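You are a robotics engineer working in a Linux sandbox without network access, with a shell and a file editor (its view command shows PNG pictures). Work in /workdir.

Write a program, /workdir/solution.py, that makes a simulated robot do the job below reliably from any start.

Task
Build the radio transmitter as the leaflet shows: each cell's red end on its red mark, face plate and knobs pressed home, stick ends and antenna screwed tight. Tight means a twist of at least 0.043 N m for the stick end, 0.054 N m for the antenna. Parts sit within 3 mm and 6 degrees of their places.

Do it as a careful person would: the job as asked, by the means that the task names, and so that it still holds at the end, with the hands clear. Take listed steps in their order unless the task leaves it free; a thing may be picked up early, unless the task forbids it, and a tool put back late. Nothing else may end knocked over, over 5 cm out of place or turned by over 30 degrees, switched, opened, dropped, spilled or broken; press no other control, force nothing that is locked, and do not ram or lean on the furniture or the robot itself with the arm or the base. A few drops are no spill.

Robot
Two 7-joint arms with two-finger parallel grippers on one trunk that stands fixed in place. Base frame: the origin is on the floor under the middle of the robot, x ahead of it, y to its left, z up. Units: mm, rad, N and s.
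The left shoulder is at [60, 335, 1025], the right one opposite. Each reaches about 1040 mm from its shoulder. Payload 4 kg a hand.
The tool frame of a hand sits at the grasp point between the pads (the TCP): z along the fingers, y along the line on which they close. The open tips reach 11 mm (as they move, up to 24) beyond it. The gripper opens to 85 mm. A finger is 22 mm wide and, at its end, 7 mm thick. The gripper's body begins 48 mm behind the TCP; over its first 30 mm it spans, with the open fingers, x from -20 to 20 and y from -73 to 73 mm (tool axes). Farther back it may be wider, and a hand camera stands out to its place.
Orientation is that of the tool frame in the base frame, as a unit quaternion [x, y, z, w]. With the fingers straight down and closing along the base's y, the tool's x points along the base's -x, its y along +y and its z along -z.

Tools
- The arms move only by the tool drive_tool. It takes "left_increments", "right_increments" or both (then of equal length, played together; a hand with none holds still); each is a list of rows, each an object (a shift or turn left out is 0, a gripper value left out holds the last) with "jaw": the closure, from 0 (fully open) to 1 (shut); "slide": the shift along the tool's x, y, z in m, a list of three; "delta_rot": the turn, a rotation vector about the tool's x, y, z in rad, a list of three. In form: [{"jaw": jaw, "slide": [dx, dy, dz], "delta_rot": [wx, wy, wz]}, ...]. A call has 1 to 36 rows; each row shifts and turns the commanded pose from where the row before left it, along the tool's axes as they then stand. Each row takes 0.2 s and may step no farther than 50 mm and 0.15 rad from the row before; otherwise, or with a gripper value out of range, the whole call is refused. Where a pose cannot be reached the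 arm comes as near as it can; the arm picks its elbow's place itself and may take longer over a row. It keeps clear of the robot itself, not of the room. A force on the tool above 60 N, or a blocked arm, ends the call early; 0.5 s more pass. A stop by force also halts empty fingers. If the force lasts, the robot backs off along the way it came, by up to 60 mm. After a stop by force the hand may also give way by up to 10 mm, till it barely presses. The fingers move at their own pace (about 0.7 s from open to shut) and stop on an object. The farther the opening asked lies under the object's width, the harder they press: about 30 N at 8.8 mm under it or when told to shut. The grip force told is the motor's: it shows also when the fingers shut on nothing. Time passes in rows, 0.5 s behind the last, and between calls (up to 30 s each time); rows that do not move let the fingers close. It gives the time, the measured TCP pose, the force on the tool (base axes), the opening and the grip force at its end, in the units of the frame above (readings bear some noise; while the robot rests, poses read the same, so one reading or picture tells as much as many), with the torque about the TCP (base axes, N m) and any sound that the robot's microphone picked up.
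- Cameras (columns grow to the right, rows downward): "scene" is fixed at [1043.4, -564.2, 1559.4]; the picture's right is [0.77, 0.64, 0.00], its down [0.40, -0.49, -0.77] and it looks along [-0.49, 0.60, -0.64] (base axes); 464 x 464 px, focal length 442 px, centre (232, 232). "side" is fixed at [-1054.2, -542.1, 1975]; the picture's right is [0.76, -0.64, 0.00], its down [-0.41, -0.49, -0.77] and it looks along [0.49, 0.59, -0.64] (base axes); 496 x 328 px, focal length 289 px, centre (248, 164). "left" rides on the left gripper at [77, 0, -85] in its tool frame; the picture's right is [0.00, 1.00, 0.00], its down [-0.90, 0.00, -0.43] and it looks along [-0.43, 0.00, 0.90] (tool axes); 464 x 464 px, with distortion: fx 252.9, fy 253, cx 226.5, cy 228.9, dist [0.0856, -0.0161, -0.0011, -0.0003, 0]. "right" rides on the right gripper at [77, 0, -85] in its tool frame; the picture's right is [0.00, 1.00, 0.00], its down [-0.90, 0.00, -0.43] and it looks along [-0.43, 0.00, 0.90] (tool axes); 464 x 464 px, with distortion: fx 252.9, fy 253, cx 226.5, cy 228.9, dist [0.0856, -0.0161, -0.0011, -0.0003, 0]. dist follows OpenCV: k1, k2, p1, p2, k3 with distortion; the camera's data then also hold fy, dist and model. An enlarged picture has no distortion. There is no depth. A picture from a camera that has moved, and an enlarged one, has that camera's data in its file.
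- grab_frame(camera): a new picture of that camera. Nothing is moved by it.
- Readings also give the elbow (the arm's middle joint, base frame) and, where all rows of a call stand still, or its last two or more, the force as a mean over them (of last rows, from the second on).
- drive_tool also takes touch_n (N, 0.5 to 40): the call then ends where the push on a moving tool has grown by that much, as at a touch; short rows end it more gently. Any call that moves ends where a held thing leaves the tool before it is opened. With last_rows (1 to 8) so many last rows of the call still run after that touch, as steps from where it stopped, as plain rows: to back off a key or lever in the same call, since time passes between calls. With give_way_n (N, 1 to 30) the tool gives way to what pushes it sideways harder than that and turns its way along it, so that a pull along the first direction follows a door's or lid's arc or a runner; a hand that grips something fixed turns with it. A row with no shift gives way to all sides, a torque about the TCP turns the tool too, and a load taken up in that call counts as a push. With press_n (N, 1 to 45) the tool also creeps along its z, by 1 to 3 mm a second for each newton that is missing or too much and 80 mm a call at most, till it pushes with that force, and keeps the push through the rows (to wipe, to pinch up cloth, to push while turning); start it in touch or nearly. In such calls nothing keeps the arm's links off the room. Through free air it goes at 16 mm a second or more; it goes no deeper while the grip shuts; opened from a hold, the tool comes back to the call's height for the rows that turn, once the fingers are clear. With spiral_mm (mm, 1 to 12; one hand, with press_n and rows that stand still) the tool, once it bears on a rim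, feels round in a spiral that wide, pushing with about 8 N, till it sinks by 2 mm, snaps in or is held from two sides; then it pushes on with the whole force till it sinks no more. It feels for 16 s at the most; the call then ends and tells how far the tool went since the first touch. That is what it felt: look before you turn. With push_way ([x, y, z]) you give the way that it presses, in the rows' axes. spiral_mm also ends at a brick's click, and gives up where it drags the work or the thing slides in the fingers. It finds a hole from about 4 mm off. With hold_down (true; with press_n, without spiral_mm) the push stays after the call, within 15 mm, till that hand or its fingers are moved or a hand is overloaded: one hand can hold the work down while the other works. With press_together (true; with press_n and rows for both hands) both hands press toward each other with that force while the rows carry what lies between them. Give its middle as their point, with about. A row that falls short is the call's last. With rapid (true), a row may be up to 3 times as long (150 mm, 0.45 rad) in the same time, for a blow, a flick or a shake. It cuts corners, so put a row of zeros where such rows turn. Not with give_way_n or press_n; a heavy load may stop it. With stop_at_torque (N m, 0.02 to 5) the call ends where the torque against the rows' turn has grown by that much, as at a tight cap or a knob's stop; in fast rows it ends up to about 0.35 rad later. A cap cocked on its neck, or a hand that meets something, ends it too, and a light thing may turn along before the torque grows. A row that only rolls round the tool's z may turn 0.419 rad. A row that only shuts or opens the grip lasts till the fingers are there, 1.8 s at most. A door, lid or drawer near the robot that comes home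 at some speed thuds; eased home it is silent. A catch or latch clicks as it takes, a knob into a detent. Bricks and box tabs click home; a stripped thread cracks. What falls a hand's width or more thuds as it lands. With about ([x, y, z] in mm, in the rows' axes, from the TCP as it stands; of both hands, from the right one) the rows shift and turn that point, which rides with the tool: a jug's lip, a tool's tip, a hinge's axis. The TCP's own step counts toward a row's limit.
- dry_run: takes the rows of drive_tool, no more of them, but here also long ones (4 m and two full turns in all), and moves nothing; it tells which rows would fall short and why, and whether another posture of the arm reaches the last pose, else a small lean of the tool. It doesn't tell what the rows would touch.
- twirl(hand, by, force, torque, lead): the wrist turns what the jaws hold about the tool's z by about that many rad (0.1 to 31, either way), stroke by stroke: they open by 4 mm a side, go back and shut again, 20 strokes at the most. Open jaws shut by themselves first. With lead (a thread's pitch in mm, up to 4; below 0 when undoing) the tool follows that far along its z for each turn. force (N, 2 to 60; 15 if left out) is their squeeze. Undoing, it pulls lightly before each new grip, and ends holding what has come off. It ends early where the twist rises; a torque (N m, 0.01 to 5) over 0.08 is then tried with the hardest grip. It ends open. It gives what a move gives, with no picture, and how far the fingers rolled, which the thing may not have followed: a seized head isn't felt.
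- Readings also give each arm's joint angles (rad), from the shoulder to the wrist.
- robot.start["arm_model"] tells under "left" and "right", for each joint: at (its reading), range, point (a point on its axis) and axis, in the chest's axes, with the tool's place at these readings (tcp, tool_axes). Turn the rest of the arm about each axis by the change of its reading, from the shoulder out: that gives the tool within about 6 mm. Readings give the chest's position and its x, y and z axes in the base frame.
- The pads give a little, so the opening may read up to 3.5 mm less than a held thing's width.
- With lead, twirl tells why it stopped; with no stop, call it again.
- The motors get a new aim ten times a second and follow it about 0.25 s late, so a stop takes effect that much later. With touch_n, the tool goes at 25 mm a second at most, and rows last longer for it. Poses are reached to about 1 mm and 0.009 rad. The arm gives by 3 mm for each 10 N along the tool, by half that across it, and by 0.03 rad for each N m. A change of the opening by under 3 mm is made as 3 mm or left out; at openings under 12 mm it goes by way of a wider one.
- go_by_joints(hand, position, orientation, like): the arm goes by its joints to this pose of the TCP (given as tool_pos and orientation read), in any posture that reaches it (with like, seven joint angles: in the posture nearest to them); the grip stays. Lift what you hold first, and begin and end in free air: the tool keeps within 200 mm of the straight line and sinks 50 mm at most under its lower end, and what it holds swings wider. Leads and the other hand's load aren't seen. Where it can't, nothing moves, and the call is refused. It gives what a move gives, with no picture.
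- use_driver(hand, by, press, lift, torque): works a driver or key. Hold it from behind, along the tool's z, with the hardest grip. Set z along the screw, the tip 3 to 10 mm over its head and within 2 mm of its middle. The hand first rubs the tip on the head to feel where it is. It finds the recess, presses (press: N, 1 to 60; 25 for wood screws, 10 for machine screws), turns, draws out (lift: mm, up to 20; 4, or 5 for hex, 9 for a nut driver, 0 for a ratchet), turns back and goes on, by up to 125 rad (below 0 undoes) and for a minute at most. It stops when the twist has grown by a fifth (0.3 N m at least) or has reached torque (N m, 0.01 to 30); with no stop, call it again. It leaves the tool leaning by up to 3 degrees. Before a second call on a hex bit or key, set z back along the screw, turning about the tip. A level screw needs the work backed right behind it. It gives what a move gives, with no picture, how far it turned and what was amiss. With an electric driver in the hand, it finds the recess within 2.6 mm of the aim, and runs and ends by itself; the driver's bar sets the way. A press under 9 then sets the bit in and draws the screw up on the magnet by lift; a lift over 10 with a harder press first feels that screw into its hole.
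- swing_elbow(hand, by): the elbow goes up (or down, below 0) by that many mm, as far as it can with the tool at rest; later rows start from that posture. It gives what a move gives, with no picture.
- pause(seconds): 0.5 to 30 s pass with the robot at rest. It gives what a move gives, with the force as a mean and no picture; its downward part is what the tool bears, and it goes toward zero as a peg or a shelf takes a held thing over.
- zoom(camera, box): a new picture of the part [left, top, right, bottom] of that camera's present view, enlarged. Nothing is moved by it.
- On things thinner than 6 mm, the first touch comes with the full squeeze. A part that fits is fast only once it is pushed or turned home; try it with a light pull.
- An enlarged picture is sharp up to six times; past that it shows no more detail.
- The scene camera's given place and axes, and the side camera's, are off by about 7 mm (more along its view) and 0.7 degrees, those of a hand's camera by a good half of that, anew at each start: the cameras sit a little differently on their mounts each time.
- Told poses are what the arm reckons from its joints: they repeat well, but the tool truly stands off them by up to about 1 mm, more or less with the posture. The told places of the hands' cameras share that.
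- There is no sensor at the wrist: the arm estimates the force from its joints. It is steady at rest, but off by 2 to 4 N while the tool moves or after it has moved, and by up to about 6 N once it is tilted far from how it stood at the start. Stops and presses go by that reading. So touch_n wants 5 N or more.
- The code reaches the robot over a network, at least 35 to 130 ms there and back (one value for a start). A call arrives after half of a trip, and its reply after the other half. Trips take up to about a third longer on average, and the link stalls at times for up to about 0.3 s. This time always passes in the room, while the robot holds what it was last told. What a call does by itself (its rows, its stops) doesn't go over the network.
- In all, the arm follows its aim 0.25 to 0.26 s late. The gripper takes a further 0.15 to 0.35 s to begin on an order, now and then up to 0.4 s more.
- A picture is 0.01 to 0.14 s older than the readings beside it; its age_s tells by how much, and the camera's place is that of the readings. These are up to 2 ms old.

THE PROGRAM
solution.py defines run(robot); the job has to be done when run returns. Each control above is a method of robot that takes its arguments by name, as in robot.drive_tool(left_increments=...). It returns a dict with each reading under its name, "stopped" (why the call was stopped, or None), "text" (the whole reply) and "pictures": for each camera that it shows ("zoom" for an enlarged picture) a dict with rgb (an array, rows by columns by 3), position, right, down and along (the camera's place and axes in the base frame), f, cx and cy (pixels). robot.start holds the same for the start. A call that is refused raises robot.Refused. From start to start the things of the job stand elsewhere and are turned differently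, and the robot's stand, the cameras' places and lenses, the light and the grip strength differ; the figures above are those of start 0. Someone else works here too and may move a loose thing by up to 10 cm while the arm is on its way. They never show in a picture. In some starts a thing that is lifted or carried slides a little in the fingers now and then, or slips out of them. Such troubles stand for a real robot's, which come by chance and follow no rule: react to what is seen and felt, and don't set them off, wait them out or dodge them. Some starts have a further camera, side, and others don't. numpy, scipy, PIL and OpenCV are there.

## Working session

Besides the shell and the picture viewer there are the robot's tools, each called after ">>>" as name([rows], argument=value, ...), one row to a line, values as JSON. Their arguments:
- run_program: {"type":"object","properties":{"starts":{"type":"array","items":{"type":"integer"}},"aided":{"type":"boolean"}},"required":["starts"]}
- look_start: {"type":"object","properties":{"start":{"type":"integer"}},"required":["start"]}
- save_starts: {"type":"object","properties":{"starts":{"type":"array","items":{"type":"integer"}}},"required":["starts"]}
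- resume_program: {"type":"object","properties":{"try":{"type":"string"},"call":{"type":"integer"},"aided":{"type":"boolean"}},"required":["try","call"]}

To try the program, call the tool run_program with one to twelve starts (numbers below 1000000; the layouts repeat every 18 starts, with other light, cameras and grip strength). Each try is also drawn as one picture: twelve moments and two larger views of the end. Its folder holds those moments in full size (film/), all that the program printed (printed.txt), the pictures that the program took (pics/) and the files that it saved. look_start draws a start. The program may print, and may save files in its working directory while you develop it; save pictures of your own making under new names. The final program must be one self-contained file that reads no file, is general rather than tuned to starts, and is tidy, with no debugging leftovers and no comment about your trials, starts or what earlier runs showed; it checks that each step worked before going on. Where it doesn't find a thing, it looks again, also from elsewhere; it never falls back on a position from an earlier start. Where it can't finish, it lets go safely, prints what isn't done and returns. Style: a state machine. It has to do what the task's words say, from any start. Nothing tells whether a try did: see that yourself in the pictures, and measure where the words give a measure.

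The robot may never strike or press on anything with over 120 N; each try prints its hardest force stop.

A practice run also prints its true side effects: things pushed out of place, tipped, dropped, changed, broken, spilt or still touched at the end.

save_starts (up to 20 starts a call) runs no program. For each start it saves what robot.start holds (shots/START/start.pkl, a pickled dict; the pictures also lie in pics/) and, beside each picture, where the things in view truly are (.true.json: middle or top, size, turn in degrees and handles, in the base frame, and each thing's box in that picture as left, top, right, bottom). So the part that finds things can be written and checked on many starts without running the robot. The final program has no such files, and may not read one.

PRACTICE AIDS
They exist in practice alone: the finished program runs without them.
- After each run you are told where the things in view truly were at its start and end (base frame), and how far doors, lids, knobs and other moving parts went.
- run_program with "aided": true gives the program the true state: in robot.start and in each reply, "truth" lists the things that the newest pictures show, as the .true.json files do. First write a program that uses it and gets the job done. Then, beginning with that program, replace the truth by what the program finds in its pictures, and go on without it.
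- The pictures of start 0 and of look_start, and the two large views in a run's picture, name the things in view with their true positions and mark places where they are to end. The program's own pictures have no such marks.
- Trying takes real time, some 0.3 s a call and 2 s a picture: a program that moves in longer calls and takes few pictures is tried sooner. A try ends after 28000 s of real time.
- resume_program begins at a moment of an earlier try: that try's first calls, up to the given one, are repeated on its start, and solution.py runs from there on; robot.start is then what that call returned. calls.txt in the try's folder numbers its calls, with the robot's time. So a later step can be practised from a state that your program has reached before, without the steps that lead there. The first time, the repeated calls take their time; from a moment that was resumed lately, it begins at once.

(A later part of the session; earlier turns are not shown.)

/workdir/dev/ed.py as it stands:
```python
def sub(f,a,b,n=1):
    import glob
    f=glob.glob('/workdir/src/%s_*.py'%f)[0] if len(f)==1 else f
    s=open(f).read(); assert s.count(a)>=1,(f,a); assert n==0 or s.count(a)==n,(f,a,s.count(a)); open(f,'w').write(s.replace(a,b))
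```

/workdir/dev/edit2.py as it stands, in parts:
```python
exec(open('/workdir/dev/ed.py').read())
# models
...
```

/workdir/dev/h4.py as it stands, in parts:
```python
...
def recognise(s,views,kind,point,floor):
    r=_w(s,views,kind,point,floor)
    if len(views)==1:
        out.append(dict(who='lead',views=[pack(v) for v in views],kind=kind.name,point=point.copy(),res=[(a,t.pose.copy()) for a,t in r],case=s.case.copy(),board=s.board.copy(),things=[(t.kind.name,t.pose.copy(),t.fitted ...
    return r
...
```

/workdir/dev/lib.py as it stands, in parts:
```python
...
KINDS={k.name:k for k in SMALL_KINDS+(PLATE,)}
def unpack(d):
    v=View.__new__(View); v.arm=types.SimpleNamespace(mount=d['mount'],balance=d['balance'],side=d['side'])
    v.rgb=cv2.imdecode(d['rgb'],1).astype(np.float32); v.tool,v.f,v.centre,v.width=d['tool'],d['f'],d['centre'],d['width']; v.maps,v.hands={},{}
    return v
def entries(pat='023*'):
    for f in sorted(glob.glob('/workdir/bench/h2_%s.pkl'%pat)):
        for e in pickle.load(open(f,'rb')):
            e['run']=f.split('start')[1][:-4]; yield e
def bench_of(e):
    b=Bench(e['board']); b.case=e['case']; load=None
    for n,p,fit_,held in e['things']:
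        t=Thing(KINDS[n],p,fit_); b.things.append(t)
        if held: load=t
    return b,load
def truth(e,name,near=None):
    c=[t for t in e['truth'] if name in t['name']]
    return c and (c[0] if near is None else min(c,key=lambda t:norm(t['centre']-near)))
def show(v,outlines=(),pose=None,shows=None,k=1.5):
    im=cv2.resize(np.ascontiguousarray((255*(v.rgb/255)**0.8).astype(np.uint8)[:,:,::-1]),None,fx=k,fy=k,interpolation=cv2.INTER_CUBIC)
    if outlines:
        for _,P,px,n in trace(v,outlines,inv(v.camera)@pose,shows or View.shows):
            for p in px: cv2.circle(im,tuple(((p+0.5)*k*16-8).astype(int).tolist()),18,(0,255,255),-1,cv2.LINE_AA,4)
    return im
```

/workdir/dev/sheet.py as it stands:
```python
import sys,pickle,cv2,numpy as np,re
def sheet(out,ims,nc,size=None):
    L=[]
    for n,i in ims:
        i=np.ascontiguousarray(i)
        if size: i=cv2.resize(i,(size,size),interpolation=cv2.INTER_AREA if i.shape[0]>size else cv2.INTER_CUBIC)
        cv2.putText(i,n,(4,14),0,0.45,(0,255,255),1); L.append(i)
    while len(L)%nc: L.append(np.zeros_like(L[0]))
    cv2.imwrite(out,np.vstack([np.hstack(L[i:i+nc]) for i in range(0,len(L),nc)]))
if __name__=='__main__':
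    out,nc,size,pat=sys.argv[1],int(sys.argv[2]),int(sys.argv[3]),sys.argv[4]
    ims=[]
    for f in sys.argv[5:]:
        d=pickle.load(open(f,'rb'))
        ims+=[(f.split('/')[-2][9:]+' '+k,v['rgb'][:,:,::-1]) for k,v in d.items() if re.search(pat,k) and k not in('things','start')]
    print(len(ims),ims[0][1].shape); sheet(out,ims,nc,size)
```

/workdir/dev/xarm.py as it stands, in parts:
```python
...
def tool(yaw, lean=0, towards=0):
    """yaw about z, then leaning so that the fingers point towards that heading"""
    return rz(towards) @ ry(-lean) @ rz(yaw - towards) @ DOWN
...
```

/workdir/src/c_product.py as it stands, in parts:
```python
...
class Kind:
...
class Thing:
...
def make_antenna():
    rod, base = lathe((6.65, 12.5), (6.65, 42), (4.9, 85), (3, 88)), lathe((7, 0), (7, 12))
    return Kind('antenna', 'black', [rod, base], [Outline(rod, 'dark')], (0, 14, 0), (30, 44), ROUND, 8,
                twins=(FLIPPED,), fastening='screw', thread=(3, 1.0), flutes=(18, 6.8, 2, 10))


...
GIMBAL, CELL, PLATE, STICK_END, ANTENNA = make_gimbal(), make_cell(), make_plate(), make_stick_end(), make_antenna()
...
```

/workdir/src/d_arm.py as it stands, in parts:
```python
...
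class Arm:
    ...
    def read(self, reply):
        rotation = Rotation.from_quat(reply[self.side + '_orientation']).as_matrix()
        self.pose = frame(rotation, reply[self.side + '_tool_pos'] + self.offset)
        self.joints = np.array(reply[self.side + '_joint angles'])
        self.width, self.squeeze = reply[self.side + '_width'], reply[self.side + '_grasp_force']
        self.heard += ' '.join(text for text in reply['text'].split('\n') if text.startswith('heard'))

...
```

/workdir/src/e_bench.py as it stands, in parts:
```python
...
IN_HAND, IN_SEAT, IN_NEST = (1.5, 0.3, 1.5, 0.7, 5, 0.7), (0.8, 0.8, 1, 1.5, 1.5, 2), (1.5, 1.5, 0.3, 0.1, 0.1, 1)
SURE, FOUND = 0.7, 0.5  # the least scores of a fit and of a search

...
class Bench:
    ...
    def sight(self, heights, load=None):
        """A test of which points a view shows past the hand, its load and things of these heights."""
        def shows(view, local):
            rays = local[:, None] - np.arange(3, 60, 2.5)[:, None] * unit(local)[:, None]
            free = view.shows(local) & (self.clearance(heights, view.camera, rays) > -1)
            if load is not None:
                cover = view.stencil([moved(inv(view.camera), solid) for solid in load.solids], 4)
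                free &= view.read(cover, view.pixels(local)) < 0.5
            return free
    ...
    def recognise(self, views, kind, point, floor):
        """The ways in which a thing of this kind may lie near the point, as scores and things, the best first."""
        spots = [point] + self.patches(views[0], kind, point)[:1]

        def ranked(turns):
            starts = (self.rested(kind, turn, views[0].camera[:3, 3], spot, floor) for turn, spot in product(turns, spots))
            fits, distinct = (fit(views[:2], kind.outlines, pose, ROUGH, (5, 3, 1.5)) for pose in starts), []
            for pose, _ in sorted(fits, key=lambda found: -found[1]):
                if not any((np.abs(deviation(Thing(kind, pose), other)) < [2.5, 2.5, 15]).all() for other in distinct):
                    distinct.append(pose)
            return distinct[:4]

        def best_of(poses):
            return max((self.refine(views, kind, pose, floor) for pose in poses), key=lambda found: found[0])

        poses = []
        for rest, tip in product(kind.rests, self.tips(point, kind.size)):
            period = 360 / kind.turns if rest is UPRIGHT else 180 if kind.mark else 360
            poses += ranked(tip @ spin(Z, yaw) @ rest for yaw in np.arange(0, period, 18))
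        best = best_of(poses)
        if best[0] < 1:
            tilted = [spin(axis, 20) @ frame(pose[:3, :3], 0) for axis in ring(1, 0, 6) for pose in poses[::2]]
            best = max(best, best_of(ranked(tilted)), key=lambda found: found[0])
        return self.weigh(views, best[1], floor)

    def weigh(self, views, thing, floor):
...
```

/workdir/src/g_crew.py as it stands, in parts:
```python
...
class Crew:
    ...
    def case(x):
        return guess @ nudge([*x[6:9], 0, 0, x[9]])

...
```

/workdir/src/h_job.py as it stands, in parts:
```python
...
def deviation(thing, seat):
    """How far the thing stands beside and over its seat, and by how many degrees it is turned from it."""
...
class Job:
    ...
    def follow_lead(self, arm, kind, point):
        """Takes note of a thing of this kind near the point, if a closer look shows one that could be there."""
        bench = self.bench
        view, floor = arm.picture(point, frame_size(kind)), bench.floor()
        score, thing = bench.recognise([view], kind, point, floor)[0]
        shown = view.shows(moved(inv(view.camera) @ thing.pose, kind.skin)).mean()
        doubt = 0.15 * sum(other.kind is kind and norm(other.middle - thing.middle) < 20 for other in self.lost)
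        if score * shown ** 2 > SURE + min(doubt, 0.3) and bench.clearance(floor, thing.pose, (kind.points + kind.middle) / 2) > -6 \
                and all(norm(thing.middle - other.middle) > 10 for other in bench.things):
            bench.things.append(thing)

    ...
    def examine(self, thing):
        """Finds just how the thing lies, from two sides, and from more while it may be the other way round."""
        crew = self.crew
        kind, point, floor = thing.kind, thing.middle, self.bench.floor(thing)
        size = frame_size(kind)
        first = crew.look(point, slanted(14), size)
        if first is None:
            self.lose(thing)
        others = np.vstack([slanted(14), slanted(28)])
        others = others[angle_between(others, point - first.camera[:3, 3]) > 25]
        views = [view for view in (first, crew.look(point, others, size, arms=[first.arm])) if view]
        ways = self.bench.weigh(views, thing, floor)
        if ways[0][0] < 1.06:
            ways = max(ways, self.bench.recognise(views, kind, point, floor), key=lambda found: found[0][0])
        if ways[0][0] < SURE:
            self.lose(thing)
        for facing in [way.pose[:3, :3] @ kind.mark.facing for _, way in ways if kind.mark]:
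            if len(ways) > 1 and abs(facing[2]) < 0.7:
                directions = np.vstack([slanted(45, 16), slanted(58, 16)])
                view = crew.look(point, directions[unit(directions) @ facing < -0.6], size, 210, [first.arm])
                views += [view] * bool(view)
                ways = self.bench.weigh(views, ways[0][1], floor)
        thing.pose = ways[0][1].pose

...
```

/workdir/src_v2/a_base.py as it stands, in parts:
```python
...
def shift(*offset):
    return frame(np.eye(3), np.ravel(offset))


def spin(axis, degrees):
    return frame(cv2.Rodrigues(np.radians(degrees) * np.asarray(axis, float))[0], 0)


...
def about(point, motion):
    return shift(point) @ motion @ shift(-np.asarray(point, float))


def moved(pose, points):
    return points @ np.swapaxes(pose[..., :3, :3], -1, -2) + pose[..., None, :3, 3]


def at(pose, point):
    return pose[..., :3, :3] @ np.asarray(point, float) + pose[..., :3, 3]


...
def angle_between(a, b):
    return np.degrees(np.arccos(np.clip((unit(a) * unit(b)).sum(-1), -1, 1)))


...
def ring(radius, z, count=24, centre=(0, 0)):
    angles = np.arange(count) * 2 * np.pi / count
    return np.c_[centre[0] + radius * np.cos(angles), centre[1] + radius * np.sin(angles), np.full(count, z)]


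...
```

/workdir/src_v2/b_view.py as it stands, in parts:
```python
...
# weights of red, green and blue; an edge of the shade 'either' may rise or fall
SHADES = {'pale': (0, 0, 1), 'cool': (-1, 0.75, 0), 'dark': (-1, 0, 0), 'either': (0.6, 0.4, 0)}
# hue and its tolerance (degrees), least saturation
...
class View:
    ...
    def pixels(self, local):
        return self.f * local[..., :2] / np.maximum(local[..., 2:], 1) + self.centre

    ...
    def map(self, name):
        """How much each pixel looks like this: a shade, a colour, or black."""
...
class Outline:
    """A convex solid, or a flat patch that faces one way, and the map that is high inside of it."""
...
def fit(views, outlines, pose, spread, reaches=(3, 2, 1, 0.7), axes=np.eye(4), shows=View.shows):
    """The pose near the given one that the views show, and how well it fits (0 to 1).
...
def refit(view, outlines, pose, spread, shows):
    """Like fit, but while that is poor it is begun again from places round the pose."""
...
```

```bash
cd /workdir && cat > dev/t39.py <<'EOF'
exec(open('/workdir/dev/lib.py').read())
import time
only=sys.argv[2] if len(sys.argv)>2 else ''
T=0
for e in entries(sys.argv[1]):
    if only not in e['kind']: continue
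    b,_=bench_of(e); kind=KINDS[e['kind']]; views=[unpack(v) for v in e['views']]
    floor=b.floor(); t0=time.time()
    ways=b.recognise(views,kind,e['point'],floor); T+=time.time()-t0
    def D(s,p):
        t=truth(e,kind.name,at(p,kind.middle)); d=norm(at(p,kind.middle)-t['centre']) if t else 999
        sh=views[0].shows(moved(inv(views[0].camera)@p,kind.skin)).mean()
        return s*sh**2>0.7,d,'%.2f*%.2f t%.0f/%s d%.1f'%(s,sh**2,angle_between(p[:3,2],Z),t and t['tilt'],d)
    o=D(*e['res'][0]); n=D(ways[0][0],ways[0][1].pose)
    if only or o[0]!=n[0] or (n[0] and n[1]>3) or (o[0] and o[1]>3): print(e['run'],e['call'],kind.name,'| old',o[2],'| new',n[2],flush=True)
print('time',T)
EOF
python - <<'EOF'
exec(open('/workdir/dev/ed.py').read())
sub('b',"'dark': (-1, 0, 0),","'dark': (-1, 0, 0), 'dim': (0, 0, -1),")
sub('c',"""    return Kind('antenna', 'black', [rod, base], [Outline(rod, 'dark')], (0, 14, 0)""","""    outlines = [Outline(base, 'dim', keep=lambda p: p[:, 2] < 11), Outline(rod, 'dark')]
    return Kind('antenna', 'black', [rod, base], outlines, (0, 14, 0)""")
sub('e','''        best = best_of(poses)
        if best[0] < 1:
''','''        best = best_of(poses)
        if best[0] < CERTAIN:
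            shifted = [shift(offset) @ pose for radius in (4, 10) for offset in ring(radius, 0, 6) for pose in (poses[0], best[1].pose)]
            best = max(best, best_of(shifted), key=lambda found: found[0])
        if best[0] < 1:
''')
sub('e',"SURE, FOUND = 0.7, 0.5  # the least scores of a fit and of a search","CERTAIN, SURE, FOUND = 1.06, 0.7, 0.5  # the least scores of a flawless fit, of a good one, and of a search")
sub('h','if ways[0][0] < 1.06:','if ways[0][0] < CERTAIN:')
EOF
python dev/t39.py 'l024*' antenna
```

```text
54 38 antenna | old 1.05*0.09 t90/0 d380.2 | new 1.05*0.09 t90/0 d380.0
54 50 antenna | old 0.59*1.00 t90/0 d221.7 | new 0.51*1.00 t90/0 d202.7
54 60 antenna | old 1.07*0.86 t0/0 d10.1 | new 1.12*0.71 t0/0 d0.9
54 157 antenna | old 1.05*0.10 t90/0 d379.9 | new 1.02*0.09 t90/0 d379.3
54 173 antenna | old 1.04*0.86 t0/0 d10.2 | new 1.12*0.71 t0/0 d0.8
55 59 antenna | old 1.11*0.82 t0/0 d10.5 | new 1.14*0.67 t0/0 d0.7
55 496 antenna | old 1.15*1.00 t0/0 d0.7 | new 1.13*1.00 t0/0 d0.7
56 38 antenna | old 0.71*0.18 t90/0 d401.6 | new 0.15*0.01 t90/0 d408.7
56 53 antenna | old 0.60*0.76 t90/0 d196.1 | new 0.67*0.26 t90/0 d190.1
56 54 antenna | old 0.86*0.12 t148/0 d289.8 | new 1.00*0.06 t146/0 d296.2
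56 64 antenna | old 0.70*1.00 t90/0 d201.3 | new 0.66*1.00 t90/0 d216.3
56 172 antenna | old 0.71*0.19 t90/0 d403.1 | new 0.75*0.01 t91/0 d411.2
56 183 antenna | old 0.47*0.78 t90/0 d224.6 | new 0.38*0.71 t0/0 d198.6
56 184 antenna | old 0.68*0.18 t90/0 d309.0 | new 0.98*0.01 t90/0 d317.8
56 191 antenna | old 0.62*0.95 t90/0 d224.1 | new 0.61*1.00 t90/0 d212.1
56 192 antenna | old 1.09*0.73 t0/0 d10.3 | new 1.11*0.56 t0/0 d2.1
56 232 antenna | old 0.71*0.18 t90/0 d403.7 | new 0.15*0.01 t90/0 d411.0
56 243 antenna | old 0.68*0.18 t90/0 d308.7 | new 1.07*0.01 t90/0 d318.1
56 249 antenna | old 1.07*0.73 t0/0 d10.2 | new 1.11*0.60 t0/0 d2.0
56 311 antenna | old 0.71*0.19 t90/0 d402.8 | new 1.07*0.01 t90/0 d410.8
56 324 antenna | old 1.07*0.69 t0/0 d10.2 | new 1.11*0.56 t0/0 d1.7
56 628 antenna | old 0.71*0.18 t90/0 d401.5 | new 0.15*0.01 t90/0 d409.0
56 634 antenna | old 0.71*0.19 t90/0 d308.9 | new 0.98*0.01 t90/0 d318.8
56 637 antenna | old 1.07*0.73 t0/0 d10.5 | new 1.11*0.60 t0/0 d2.2
57 50 antenna | old 0.47*1.00 t90/0 d197.5 | new 0.64*0.78 t90/0 d202.5
57 58 antenna | old 1.09*0.80 t0/0 d10.0 | new 1.14*0.66 t0/0 d0.4
58 52 antenna | old 0.47*0.93 t78/0 d222.0 | new 0.69*0.53 t90/0 d203.8
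58 62 antenna | old 1.11*0.80 t0/0 d10.8 | new 1.11*0.67 t0/0 d0.7
58 356 antenna | old 1.08*0.80 t0/0 d11.0 | new 1.11*0.67 t0/0 d1.0
58 378 antenna | old 1.09*0.80 t0/0 d11.0 | new 1.11*0.69 t0/0 d0.9
58 381 antenna | old 1.15*1.00 t0/0 d1.2 | new 1.15*1.00 t0/0 d1.1
61 53 antenna | old 1.08*0.64 t0/0 d9.9 | new 1.08*0.54 t0/0 d1.1
61 58 antenna | old 1.15*1.00 t0/0 d0.6 | new 1.15*1.00 t0/0 d0.6
61 499 antenna | old 1.07*0.71 t0/0 d9.9 | new 1.11*0.58 t0/0 d0.9
62 39 antenna | old 0.45*0.14 t90/0 d347.5 | new 0.35*0.86 t34/0 d369.0
62 53 antenna | old 0.43*0.30 t90/0 d299.3 | new 0.46*0.15 t90/0 d298.8
62 62 antenna | old 1.14*0.86 t0/0 d0.8 | new 1.12*0.88 t0/0 d1.1
62 308 antenna | old 0.44*0.26 t0/0 d363.2 | new 0.51*0.13 t90/0 d359.3
62 316 antenna | old 0.44*0.29 t90/0 d300.5 | new 0.46*0.16 t90/0 d310.1
62 321 antenna | old 1.12*0.88 t0/0 d0.5 | new 1.11*0.86 t0/0 d0.9
65 51 antenna | old 0.45*1.00 t90/0 d201.8 | new 0.62*1.00 t90/0 d203.0
65 52 antenna | old 0.54*1.00 t90/0 d102.6 | new 0.53*1.00 t90/0 d108.3
65 60 antenna | old 1.12*0.88 t0/0 d1.1 | new 1.13*0.86 t0/0 d1.5
66 42 antenna | old 0.44*0.37 t90/0 d379.9 | new 0.58*0.25 t90/0 d374.5
66 56 antenna | old 1.09*0.73 t0/0 d11.3 | new 1.11*0.64 t0/0 d1.1
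66 740 antenna | old 1.11*0.80 t0/0 d11.5 | new 1.10*0.64 t0/0 d1.2
68 50 antenna | old 0.50*1.00 t90/0 d195.4 | new 0.60*1.00 t90/0 d207.0
68 58 antenna | old 1.03*0.93 t0/0 d10.7 | new 1.14*0.73 t0/0 d0.7
68 311 antenna | old 1.07*0.91 t0/0 d10.9 | new 1.15*0.73 t0/0 d0.8
68 471 antenna | old 1.04*0.91 t0/0 d10.8 | new 1.13*0.80 t0/0 d0.8
69 56 antenna | old 1.08*0.67 t0/0 d10.5 | new 1.12*0.54 t0/0 d0.2
69 205 antenna | old 1.09*0.71 t0/0 d10.1 | new 1.11*0.56 t0/0 d0.6
69 365 antenna | old 1.07*0.73 t0/0 d10.5 | new 1.12*0.60 t0/0 d0.3
69 442 antenna | old 1.07*0.69 t0/0 d10.4 | new 1.11*0.54 t0/0 d0.4
71 49 antenna | old 0.51*0.22 t90/0 d642.3 | new 0.52*0.08 t90/0 d649.5
71 59 antenna | old 1.12*0.86 t0/0 d0.6 | new 1.13*0.86 t0/0 d1.2
time 47.50780773162842
```

```bash
cd /workdir && sed -i 's/return s\*sh\*\*2>0.7,d/return s*sh>0.7,d/; s/(s,sh\*\*2,/(s,sh,/' dev/t39.py && (python dev/t39.py 'l024_start6*' > v/o1.txt 2>&1 &); python dev/t39.py 'l024_start[57]*' > v/o2.txt; sleep 45; cat v/o1.txt v/o2.txt
```

```text
61 53 antenna | old 1.08*0.80 t0/0 d9.9 | new 1.08*0.74 t0/0 d1.1
61 499 antenna | old 1.07*0.85 t0/0 d9.9 | new 1.11*0.76 t0/0 d0.9
62 50 stick gimbal | old 0.67*0.49 t105/0 d3.0 | new 1.14*0.63 t0/0 d1.1
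62 58 stick end | old 1.00*1.00 t37/87 d3.2 | new 1.00*1.00 t37/87 d3.2
65 37 stick gimbal | old 0.71*1.00 t85/19 d4.8 | new 0.79*1.00 t84/19 d6.3
66 56 antenna | old 1.09*0.86 t0/0 d11.3 | new 1.11*0.80 t0/0 d1.1
66 740 antenna | old 1.11*0.89 t0/0 d11.5 | new 1.10*0.80 t0/0 d1.2
68 58 antenna | old 1.03*0.96 t0/0 d10.7 | new 1.14*0.86 t0/0 d0.7
68 296 stick end | old 0.15*1.00 t0/87 d32.7 | new 1.15*1.00 t87/87 d0.7
68 311 antenna | old 1.07*0.95 t0/0 d10.9 | new 1.15*0.86 t0/0 d0.8
68 471 antenna | old 1.04*0.95 t0/0 d10.8 | new 1.13*0.89 t0/0 d0.8
69 41 trim knob | old 1.02*1.00 t0/0 d13.0 | new 1.02*1.00 t0/0 d13.0
69 44 trim knob | old 1.06*1.00 t0/0 d11.8 | new 1.05*1.00 t0/0 d11.8
69 56 antenna | old 1.08*0.82 t0/0 d10.5 | new 1.12*0.74 t0/0 d0.2
69 58 trim knob | old 0.99*1.00 t90/0 d16.3 | new 1.12*0.96 t0/0 d0.6
69 194 trim knob | old 1.05*1.00 t0/0 d12.9 | new 1.05*1.00 t0/0 d12.9
69 198 trim knob | old 1.06*1.00 t0/0 d11.8 | new 1.06*1.00 t0/0 d11.8
69 205 antenna | old 1.09*0.85 t0/0 d10.1 | new 1.11*0.75 t0/0 d0.6
69 206 trim knob | old 1.02*1.00 t90/0 d16.2 | new 1.15*1.00 t0/0 d0.7
69 214 trim knob | old 1.02*1.00 t90/0 d16.2 | new 1.14*1.00 t0/0 d0.6
69 219 trim knob | old 1.08*1.00 t0/0 d12.6 | new 1.08*1.00 t0/0 d12.6
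69 356 trim knob | old 1.03*1.00 t0/0 d13.1 | new 1.05*1.00 t0/0 d13.1
69 359 trim knob | old 1.03*1.00 t0/0 d11.8 | new 1.03*1.00 t0/0 d11.8
69 365 antenna | old 1.07*0.86 t0/0 d10.5 | new 1.12*0.77 t0/0 d0.3
69 366 trim knob | old 1.01*1.00 t90/0 d16.3 | new 1.15*1.00 t0/0 d0.7
69 433 trim knob | old 1.03*1.00 t0/0 d13.0 | new 1.06*1.00 t0/0 d13.0
69 436 trim knob | old 1.10*1.00 t0/0 d11.7 | new 1.10*1.00 t0/0 d11.7
69 442 antenna | old 1.07*0.83 t0/0 d10.4 | new 1.11*0.74 t0/0 d0.4
time 126.10861134529114
54 60 antenna | old 1.07*0.93 t0/0 d10.1 | new 1.12*0.85 t0/0 d0.9
54 173 antenna | old 1.04*0.93 t0/0 d10.2 | new 1.12*0.85 t0/0 d0.8
55 59 antenna | old 1.11*0.90 t0/0 d10.5 | new 1.14*0.82 t0/0 d0.7
56 64 antenna | old 0.70*1.00 t90/0 d201.3 | new 0.66*1.00 t90/0 d216.3
56 81 cell | old 0.73*1.00 t90/10 d258.5 | new 0.80*1.00 t90/10 d259.0
56 192 antenna | old 1.09*0.86 t0/0 d10.3 | new 1.11*0.75 t0/0 d2.1
56 249 antenna | old 1.07*0.86 t0/0 d10.2 | new 1.11*0.77 t0/0 d2.0
56 324 antenna | old 1.07*0.83 t0/0 d10.2 | new 1.11*0.75 t0/0 d1.7
56 637 antenna | old 1.07*0.86 t0/0 d10.5 | new 1.11*0.77 t0/0 d2.2
57 58 antenna | old 1.09*0.89 t0/0 d10.0 | new 1.14*0.81 t0/0 d0.4
58 40 trim knob | old 1.05*1.00 t0/0 d14.2 | new 1.03*1.00 t0/0 d14.2
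58 51 stick gimbal | old 0.80*1.00 t98/0 d9.2 | new 1.09*1.00 t0/0 d1.1
58 62 antenna | old 1.11*0.89 t0/0 d10.8 | new 1.11*0.82 t0/0 d0.7
58 356 antenna | old 1.08*0.89 t0/0 d11.0 | new 1.11*0.82 t0/0 d1.0
58 369 trim knob | old 1.06*1.00 t0/0 d14.4 | new 1.05*1.00 t0/0 d14.4
58 378 antenna | old 1.09*0.89 t0/0 d11.0 | new 1.11*0.83 t0/0 d0.9
71 51 cell | old 0.99*0.76 t90/10 d1.6 | new 0.99*0.65 t90/10 d1.6
time 159.83508586883545
```

```bash
cd /workdir && python - <<'EOF'
exec(open('/workdir/dev/ed.py').read())
sub('h','score * shown ** 2 > SURE','score * shown > SURE')
EOF
cat dev/h2.py | sed -n 5,40p; cat dev/t33.py
```

```text
rd='/workdir/runs/'+sys.argv[1]
load_program(rd,False)
out=[]
def pack(view):
    a=view.arm
    return dict(rgb=cv2.imencode('.png',view.rgb.astype(np.uint8))[1],tool=view.tool,f=view.f,centre=view.centre,width=view.width,mount=a.mount,balance=a.balance,side=a.side)
def state(s):
    return dict(case=s.bench.case.copy(),board=s.bench.board.copy(),things=[(t.kind.name,t.pose.copy(),t.fitted,t is s.crew.load) for t in s.bench.things],hold=s.crew.hold,truth=Dev.truth,call=Dev.calls,step=s.step.kind.name,seat=s.step.seat)
def hookm(name):
    f=getattr(Job,name)
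    def g(s,view,*a):
        e=dict(who=name,view=pack(view),**state(s))
        if a: e['of']=(a[0].kind.name,a[0].seat)
        out.append(e)
        try: return f(s,view,*a)
        finally: e['after']=dict(case=s.bench.case.copy(),hold=s.crew.hold)
    setattr(Job,name,g)
for n in('locate_case','locate_load','seated'): hookm(n)
try: replay(rd)
except SystemError: pass
pickle.dump(out,open('/workdir/bench/h2_%s.pkl'%sys.argv[1],'wb')); print(sys.argv[1],len(out))
exec(open('/workdir/dev/lib.py').read())
from collections import defaultdict
R=defaultdict(list); zs=float(sys.argv[1]); last=None
for e in entries():
    if e['who']=='locate_load': last=e; continue
    if e['who']!='locate_case' or last is None or last['call']!=e['call']: continue
    b,load=bench_of(last); v=unpack(e['view']); k=load.kind
    pre=v.tool@last['hold']
    pose,s=fit([v],k.outlines,pre,IN_HAND,axes=v.tool,shows=lambda _,l:v.shows(l,True))
    if s<0.6: continue
    plate=[t for t in b.things if t.kind is PLATE and t.fitted]
    case=b.case.copy(); case[2,3]=b.board[2,3]
    outl,base=(PLATE.outlines,case@shift(0,0,32)) if plate else (CASE,case)
    sh=b.sight(widened(b.heights([t for t in b.things if t is not load]),2),Thing(k,pose))
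    p,s2=refit(v,outl,base,(1.5,1.5,zs,.1,.1,1),sh)
    seat=p@inv(base)@case@e['seat']; m=at(pose,k.middle)
    t=truth(e,k.name,m); tc=truth(e,'case')
    if not tc: continue
    tseat=shift(*tc['centre'][:2],752)@spin(Z,tc['yaw']+90)@e['seat']
    el=m-t['centre']; ec=at(seat,k.middle)-at(tseat,k.middle)
    R[k.name].append([s2,*el,*ec,*(el-ec)])
print('sup | load err | seat err | rel')
for k,r in R.items():
    r=np.array(r); print('%-15s'%k,len(r),r.mean(0),'\n                  ',r.std(0), 'max rel',np.sort(norm(r[:,7:9],axis=1))[-3:])
```

```bash
cd /workdir && cat > dev/t40.py <<'EOF'
exec(open('/workdir/dev/lib.py').read())
ims=[]
for e in entries():
    if e['who']=='locate_load':
        b,load=bench_of(e)
        if load.kind is not ANTENNA: continue
        v=unpack(e['view']); pre=v.tool@e['hold']; out=[]
        for o in (ANTENNA.outlines[1:],ANTENNA.outlines):
            pose,s=fit([v],o,pre,IN_HAND,axes=v.tool,shows=lambda _,l:v.shows(l,True))
            t=truth(e,'antenna'); out.append('%.2f %s t%.1f'%(s,at(pose,ANTENNA.middle)-t['centre'],angle_between(pose[:3,2],Z)))
        print(e['run'],e['call'],'load',' | '.join(out),t['tilt'])
        if len(ims)<8: ims.append((e['run'],show(v,o,pose,lambda _,l:v.shows(l,True))))
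    if e['who']=='seated' and e['of'][0]=='antenna':
        b,_=bench_of(e); v=unpack(e['view']); seat=b.case@e['of'][1]; me=[t for t in b.things if t.kind is ANTENNA][0]
        print(e['run'],e['call'],'seat',' | '.join('%.2f %s'%(s,np.array(deviation(Thing(ANTENNA,p),seat))) for p,s in (refit(v,o,seat,IN_SEAT,b.sight(b.floor(me))) for o in (ANTENNA.outlines[1:],ANTENNA.outlines))))
sheet('/workdir/v/a.png',ims,4,375)
EOF
python dev/t40.py
```

```text
41 153 load 0.56 [-0.61 -1.29  0.71] t0.4 | 0.61 [-0.68 -1.21  0.92] t0.0 0
41 692 load 0.65 [-0.4   1.06 -0.01] t0.7 | 0.67 [-0.33  1.14  0.44] t0.6 0
41 746 seat 0.95 [ 0.75 -0.6   0.44] | 0.95 [ 0.83 -0.45  0.51]
41 748 seat 0.98 [ 0.39 -0.29  0.1 ] | 0.95 [ 0.34 -0.16  0.23]
42 586 load 0.51 [-0.08  0.5   0.48] t0.7 | 0.53 [-0.16  0.56  0.6 ] t0.5 1
42 638 seat 0.94 [ 0.69 -0.56  0.3 ] | 0.95 [ 0.75 -0.46  0.32]
42 640 seat 1.00 [ 0.31 -0.36  0.21] | 1.00 [ 0.34 -0.32  0.21]
43 594 load 0.53 [-0.01  0.1   2.08] t0.3 | 0.56 [-0.14 -0.06  2.24] t0.5 0
43 652 seat 0.97 [ 0.95 -0.77  0.46] | 0.96 [ 1.04 -0.64  0.46]
43 654 seat 1.00 [ 0.36 -0.23  0.28] | 1.00 [ 0.34 -0.22  0.33]
44 557 load 0.58 [ 0.63  1.44 -0.64] t0.8 | 0.47 [ 0.38  1.27 -0.61] t0.4 1
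44 609 seat 0.95 [ 0.59 -0.84  0.35] | 0.96 [ 0.65 -0.77  0.33]
44 611 seat 0.98 [ 0.24 -0.43  0.2 ] | 0.98 [ 0.27 -0.41  0.22]
45 521 load 0.61 [-0.36 -0.51 -0.09] t0.1 | 0.55 [-0.33 -0.52  0.02] t0.0 0
45 579 seat 0.95 [ 0.87 -1.09  0.75] | 0.96 [ 0.99 -0.95  0.75]
45 581 seat 1.00 [ 0.37 -0.46  0.23] | 1.00 [ 0.4  -0.41  0.21]
46 551 load 0.69 [-0.05  0.19 -1.23] t0.3 | 0.64 [-0.14  0.21 -1.17] t0.2 0
46 607 seat 0.94 [ 0.49 -0.56  0.4 ] | 0.95 [ 0.51 -0.42  0.51]
46 609 seat 1.00 [ 0.28 -0.31  0.27] | 1.00 [ 0.3  -0.23  0.3 ]
49 571 load 0.53 [ 0.32 -0.19 -0.68] t0.8 | 0.47 [ 0.25 -0.3  -0.65] t0.7 1
49 628 seat 1.00 [ 0.5  -0.    0.03] | 1.00 [ 0.49 -0.02  0.03]
49 630 seat 1.00 [ 0.3  -0.46  0.24] | 1.00 [ 0.33 -0.49  0.1 ]
51 664 load 0.62 [0.22 0.39 0.4 ] t1.4 | 0.49 [0.06 0.15 0.63] t1.1 0
51 721 seat 0.97 [ 1.17 -1.24  0.41] | 0.97 [ 1.23 -1.1   0.49]
51 723 seat 1.00 [ 0.28 -0.52  0.2 ] | 1.00 [ 0.31 -0.46  0.25]
52 527 load 0.69 [-0.15  0.54  0.08] t0.5 | 0.63 [-0.15  0.55  0.23] t0.5 1
52 579 seat 0.97 [ 1.64 -1.25  0.82] | 0.96 [ 1.74 -1.11  0.82]
52 581 seat 0.98 [ 0.32 -0.59  0.24] | 0.98 [ 0.33 -0.54  0.26]
```

View /workdir/v/a.png

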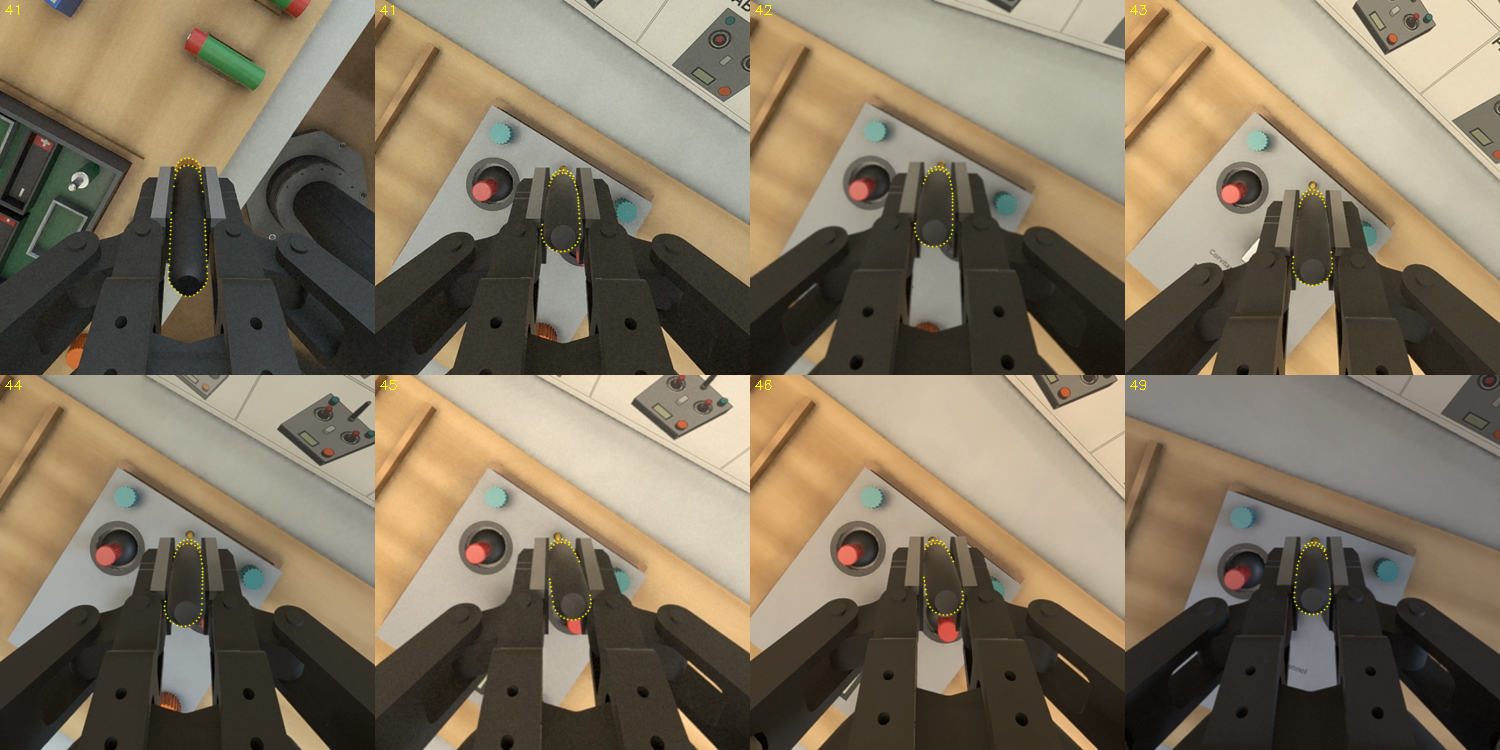

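```bash
cd /workdir && cat > dev/t40.py <<'EOF'
exec(open('/workdir/dev/lib.py').read())
for e in entries():
    if e['who']=='locate_load':
        b,load=bench_of(e); k=load.kind
        if k.colour!='black': continue
        v=unpack(e['view']); pre=v.tool@e['hold']; out=[]
        murk=cv2.erode(v.map('black'),np.ones((7,7),np.uint8))
        for sh in (lambda _,l:v.shows(l,True),lambda _,l:v.shows(l,True)&(v.read(murk,v.pixels(l))<0.5)):
            pose,s=fit([v],k.outlines,pre,IN_HAND,axes=v.tool,shows=sh)
            t=truth(e,k.name,at(pose,k.middle)); out.append('%.2f %s t%.1f'%(s,at(pose,k.middle)-t['centre'],angle_between(pose[:3,2],Z)))
        mid=at(e['hold'],k.middle); alt=[]
        for x,z,tn in ((5,0,0),(-5,0,0),(0,5,0),(0,0,12),(0,0,-12),(5,5,12),(-5,5,-12)):
            g=v.tool@shift(x,0,z)@about(mid,spin(Y,tn))@e['hold']
            p,s=fit([v],k.outlines,g,IN_HAND,axes=v.tool,shows=sh); alt.append('%.2f/%.0f'%(s,norm(p[:3,3]-pose[:3,3])))
        print(e['run'],e['call'],k.name[:7],' | '.join(out),t['tilt'],' '.join(alt) if k is ANTENNA else '')
EOF
python dev/t40.py | sort -k3,3 | head -36
```

```text
41 153 antenna 0.61 [-0.68 -1.21  0.92] t0.0 | 0.89 [-0.65 -1.22  0.84] t0.1 0 0.58/4 0.95/3 0.90/6 0.45/5 0.00/9 0.27/17 0.00/14
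41 692 antenna 0.67 [-0.33  1.14  0.44] t0.6 | 0.58 [-0.43  0.97  0.1 ] t0.6 0 0.00/3 0.49/3 0.61/4 0.34/6 0.00/10 0.38/17 0.00/13
42 586 antenna 0.53 [-0.16  0.56  0.6 ] t0.5 | 0.67 [-0.15  0.46  0.64] t0.5 1 0.00/5 0.63/3 0.21/5 0.13/7 0.00/8 0.44/20 0.00/12
43 594 antenna 0.56 [-0.14 -0.06  2.24] t0.5 | 0.79 [-0.12 -0.06  2.22] t0.5 0 0.48/5 0.33/2 0.68/4 0.29/5 0.00/9 0.34/16 0.00/13
44 557 antenna 0.47 [ 0.38  1.27 -0.61] t0.4 | 0.59 [ 0.51  0.93 -0.48] t0.4 1 0.29/6 0.48/3 0.41/5 0.18/9 0.00/9 0.32/17 0.00/12
45 521 antenna 0.55 [-0.33 -0.52  0.02] t0.0 | 0.71 [-0.41 -0.49 -0.13] t0.1 0 0.60/5 0.59/3 0.62/4 0.40/6 0.00/10 0.44/17 0.00/14
46 551 antenna 0.64 [-0.14  0.21 -1.17] t0.2 | 0.81 [-0.06  0.23 -0.67] t0.0 0 0.33/4 0.59/3 0.50/4 0.48/7 0.00/9 0.46/16 0.00/13
49 571 antenna 0.47 [ 0.25 -0.3  -0.65] t0.7 | 0.66 [ 0.24 -0.31 -0.64] t0.7 1 0.00/5 0.39/3 0.39/6 0.24/6 0.00/8 0.39/17 0.00/12
51 664 antenna 0.49 [0.06 0.15 0.63] t1.1 | 0.50 [0.13 0.19 0.89] t0.9 0 0.35/5 0.44/3 0.35/4 0.44/7 0.00/9 0.41/18 0.00/12
52 527 antenna 0.63 [-0.15  0.55  0.23] t0.5 | 0.67 [-0.15  0.45 -0.12] t0.4 1 0.00/3 0.26/2 0.54/4 0.24/10 0.00/9 0.42/19 0.00/13
41 102 stick g 0.82 [-1.09 -0.08 -0.3 ] t0.3 | 0.85 [-1.09 -0.08 -0.3 ] t0.3 1 
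41 213 stick g 0.89 [-0.92  0.27  0.33] t0.1 | 0.89 [-0.93  0.29  0.36] t0.1 1 
42 188 stick g 0.91 [-0.28  0.08 -0.58] t0.2 | 0.92 [-0.28  0.08 -0.59] t0.2 0 
42 92 stick g 0.89 [1.18 1.63 0.56] t0.9 | 0.93 [1.16 1.61 0.59] t0.8 1 
42 94 stick g 0.88 [0.3  0.85 0.5 ] t0.3 | 0.92 [0.28 0.81 0.56] t0.3 0 
43 157 stick g 0.86 [-0.61 -0.09 -0.82] t0.5 | 0.89 [-0.6  -0.14 -0.75] t0.4 0 
43 159 stick g 0.86 [ 0.01  0.   -0.6 ] t0.4 | 0.91 [ 0.04 -0.06 -0.5 ] t0.4 1 
43 179 stick g 0.86 [-0.36 -0.2   0.02] t0.6 | 0.90 [-0.38 -0.19  0.05] t0.5 1 
44 130 stick g 0.81 [-1.56  0.93 -1.02] t0.5 | 0.81 [-1.56  0.93 -1.02] t0.5 1 
44 149 stick g 0.87 [ 1.19  0.35 -0.34] t0.4 | 0.88 [ 1.19  0.34 -0.35] t0.4 0 
44 169 stick g 0.87 [-0.94  0.84 -0.61] t0.4 | 0.87 [-0.94  0.84 -0.61] t0.4 0 
45 112 stick g 0.89 [1.07 0.07 0.03] t1.1 | 0.92 [1.06 0.06 0.03] t1.1 0 
45 132 stick g 0.91 [-0.03 -0.24 -0.37] t0.2 | 0.91 [-0.03 -0.24 -0.36] t0.3 0 
45 92 stick g 0.79 [ 0.27 -0.35 -0.34] t0.3 | 0.79 [ 0.27 -0.35 -0.34] t0.3 1 
46 113 stick g 0.57 [ 0.57 -0.8  -0.02] t0.9 | 0.61 [ 0.61 -1.99 -0.98] t4.0 1 
46 132 stick g 0.93 [ 0.13  1.1  -2.29] t0.9 | 0.94 [ 0.14  1.1  -2.26] t0.9 1 
46 149 stick g 0.86 [-0.04  1.02 -1.56] t0.9 | 0.88 [-0.04  1.02 -1.56] t0.9 1 
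47 120 stick g 0.83 [ 0.1   0.27 -0.21] t0.6 | 0.83 [ 0.1   0.27 -0.21] t0.6 0 
47 139 stick g 0.85 [ 0.54 -1.43 -0.36] t1.3 | 0.90 [ 0.54 -1.46 -0.3 ] t1.4 2 
47 162 stick g 0.93 [-0.2  -0.34 -0.31] t0.5 | 0.95 [ 0.14 -0.33  0.16] t0.8 0 
48 103 stick g 0.89 [ 0.48 -0.16 -1.82] t0.4 | 0.89 [ 0.48 -0.16 -1.82] t0.4 0 
48 124 stick g 0.87 [ 0.42 -0.1  -0.84] t2.2 | 0.87 [ 0.42 -0.1  -0.84] t2.2 3 
48 126 stick g 0.87 [ 0.93 -0.27 -1.14] t0.2 | 0.87 [ 0.93 -0.27 -1.14] t0.2 1 
49 118 stick g 0.91 [ 0.44  0.3  -0.62] t0.3 | 0.91 [ 0.44  0.3  -0.62] t0.3 0 
49 137 stick g 0.87 [ 0.38  0.54 -0.41] t0.5 | 0.87 [ 0.38  0.54 -0.41] t0.5 0 
49 99 stick g 0.86 [ 0.39  0.32 -1.89] t1.1 | 0.86 [ 0.39  0.32 -1.89] t1.1 1 
```

```bash
cd /workdir && python - <<'EOF'
import glob,re,collections
import numpy as np
R=collections.defaultdict(list)
for f in sorted(glob.glob('runs/024*/log.txt')):
    g=[]
    for l in list(open(f))+['']:
        m=re.match(r'   fit attempt (.*) sup ([\d.]+) .*TRUE d\[(.*?)\] y\S+ t(\d+)',l)
        if m: g.append((m[1],float(m[2]),np.linalg.norm([float(x) for x in m[3].split()]),m[4]))
        elif g:
            b=max([g[0]]+g[1:],key=lambda x:x[1]+0.15*(x is g[0])); R[g[0][0]].append((b[1],round(b[2],1),f.split('start')[1][:2],'' if b is g[0] else 'alt')); g=[]
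for k,r in R.items(): r.sort(); print(k,len(r),'med',r[len(r)//2][0],[(a,float(b),c+d) for a,b,c,d in r[:9]], 'worst',sorted([(float(b),a,c) for a,b,c,d in r])[-3:])
EOF
```

```text
radio module 16 med 0.91 [(0.74, 1.8, '61'), (0.77, 2.3, '61'), (0.83, 0.9, '68'), (0.83, 1.1, '58'), (0.83, 1.7, '69'), (0.88, 0.9, '57'), (0.89, 0.9, '54'), (0.89, 1.0, '65'), (0.91, 1.3, '56')] worst [(1.7, 0.83, '69'), (1.8, 0.74, '61'), (2.3, 0.77, '61')]
stick gimbal 31 med 0.87 [(0.82, 0.4, '61'), (0.83, 0.4, '65'), (0.83, 2.1, '69'), (0.84, 0.8, '55'), (0.84, 0.8, '58'), (0.84, 1.7, '62'), (0.85, 1.1, '65'), (0.85, 1.3, '55'), (0.85, 1.6, '54')] worst [(2.1, 0.85, '62'), (2.2, 0.95, '56'), (2.3, 0.93, '71')]
cell 26 med 0.77 [(0.65, 1.2, '66'), (0.68, 1.3, '55'), (0.7, 0.6, '65'), (0.7, 1.8, '66'), (0.7, 1.8, '68'), (0.72, 1.2, '54'), (0.72, 1.8, '54'), (0.74, 0.5, '69'), (0.75, 0.6, '65')] worst [(2.1, 0.76, '56'), (2.2, 0.77, '69'), (3.4, 0.81, '57')]
display module 14 med 1.0 [(0.96, 0.6, '55'), (0.98, 0.3, '65'), (0.98, 0.9, '61'), (0.99, 1.5, '56'), (1.0, 0.4, '71'), (1.0, 0.5, '57'), (1.0, 0.9, '54'), (1.0, 0.9, '61'), (1.0, 1.0, '66')] worst [(1.1, 1.0, '68'), (1.2, 1.0, '58'), (1.5, 0.99, '56')]
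face plate 12 med 0.96 [(0.94, 1.0, '65'), (0.94, 1.2, '61'), (0.94, 1.7, '57'), (0.95, 0.8, '69'), (0.95, 1.6, '54'), (0.95, 1.7, '56'), (0.96, 0.5, '55'), (0.96, 1.3, '62'), (0.96, 1.6, '66')] worst [(1.7, 0.95, '56'), (1.7, 0.97, '68'), (1.9, 0.96, '58')]
stick end 43 med 0.81 [(0.0, 197.8, '69'), (0.55, 1.2, '54'), (0.58, 1.2, '58'), (0.62, 1.5, '71'), (0.62, 1.6, '57'), (0.63, 0.5, '61'), (0.64, 0.6, '69'), (0.64, 0.9, '62'), (0.68, 2.1, '57')] worst [(4.5, 0.94, '68'), (5.4, 0.98, '68'), (197.8, 0.0, '69')]
menu knob 12 med 0.9 [(0.83, 0.1, '66'), (0.83, 1.8, '68'), (0.87, 1.0, '55'), (0.87, 1.5, '56'), (0.88, 1.7, '54'), (0.88, 1.7, '57'), (0.9, 1.5, '71'), (0.91, 0.8, '62'), (0.92, 1.5, '58')] worst [(2.0, 0.93, '65'), (2.6, 0.96, '61'), (3.0, 0.93, '61')]
trim knob 38 med 0.87 [(0.61, 1.1, '66'), (0.61, 4.6, '66'), (0.65, 3.7, '66'), (0.67, 1.6, '66'), (0.69, 1.0, '66'), (0.69, 1.1, '56'), (0.7, 2.7, '66'), (0.71, 0.5, '61'), (0.71, 3.2, '66')] worst [(3.7, 0.65, '66'), (4.3, 0.72, '66'), (4.6, 0.61, '66')]
antenna 11 med 0.54 [(0.38, 0.6, '65'), (0.41, 1.0, '65'), (0.41, 1.4, '68'), (0.44, 1.0, '57'), (0.45, 1.5, '58'), (0.54, 0.6, '61'), (0.54, 1.0, '55'), (0.56, 0.7, '71'), (0.56, 1.1, '54')] worst [(1.5, 0.45, '58'), (4.9, 0.7, '56'), (8.0, 0.74, '62')]
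```

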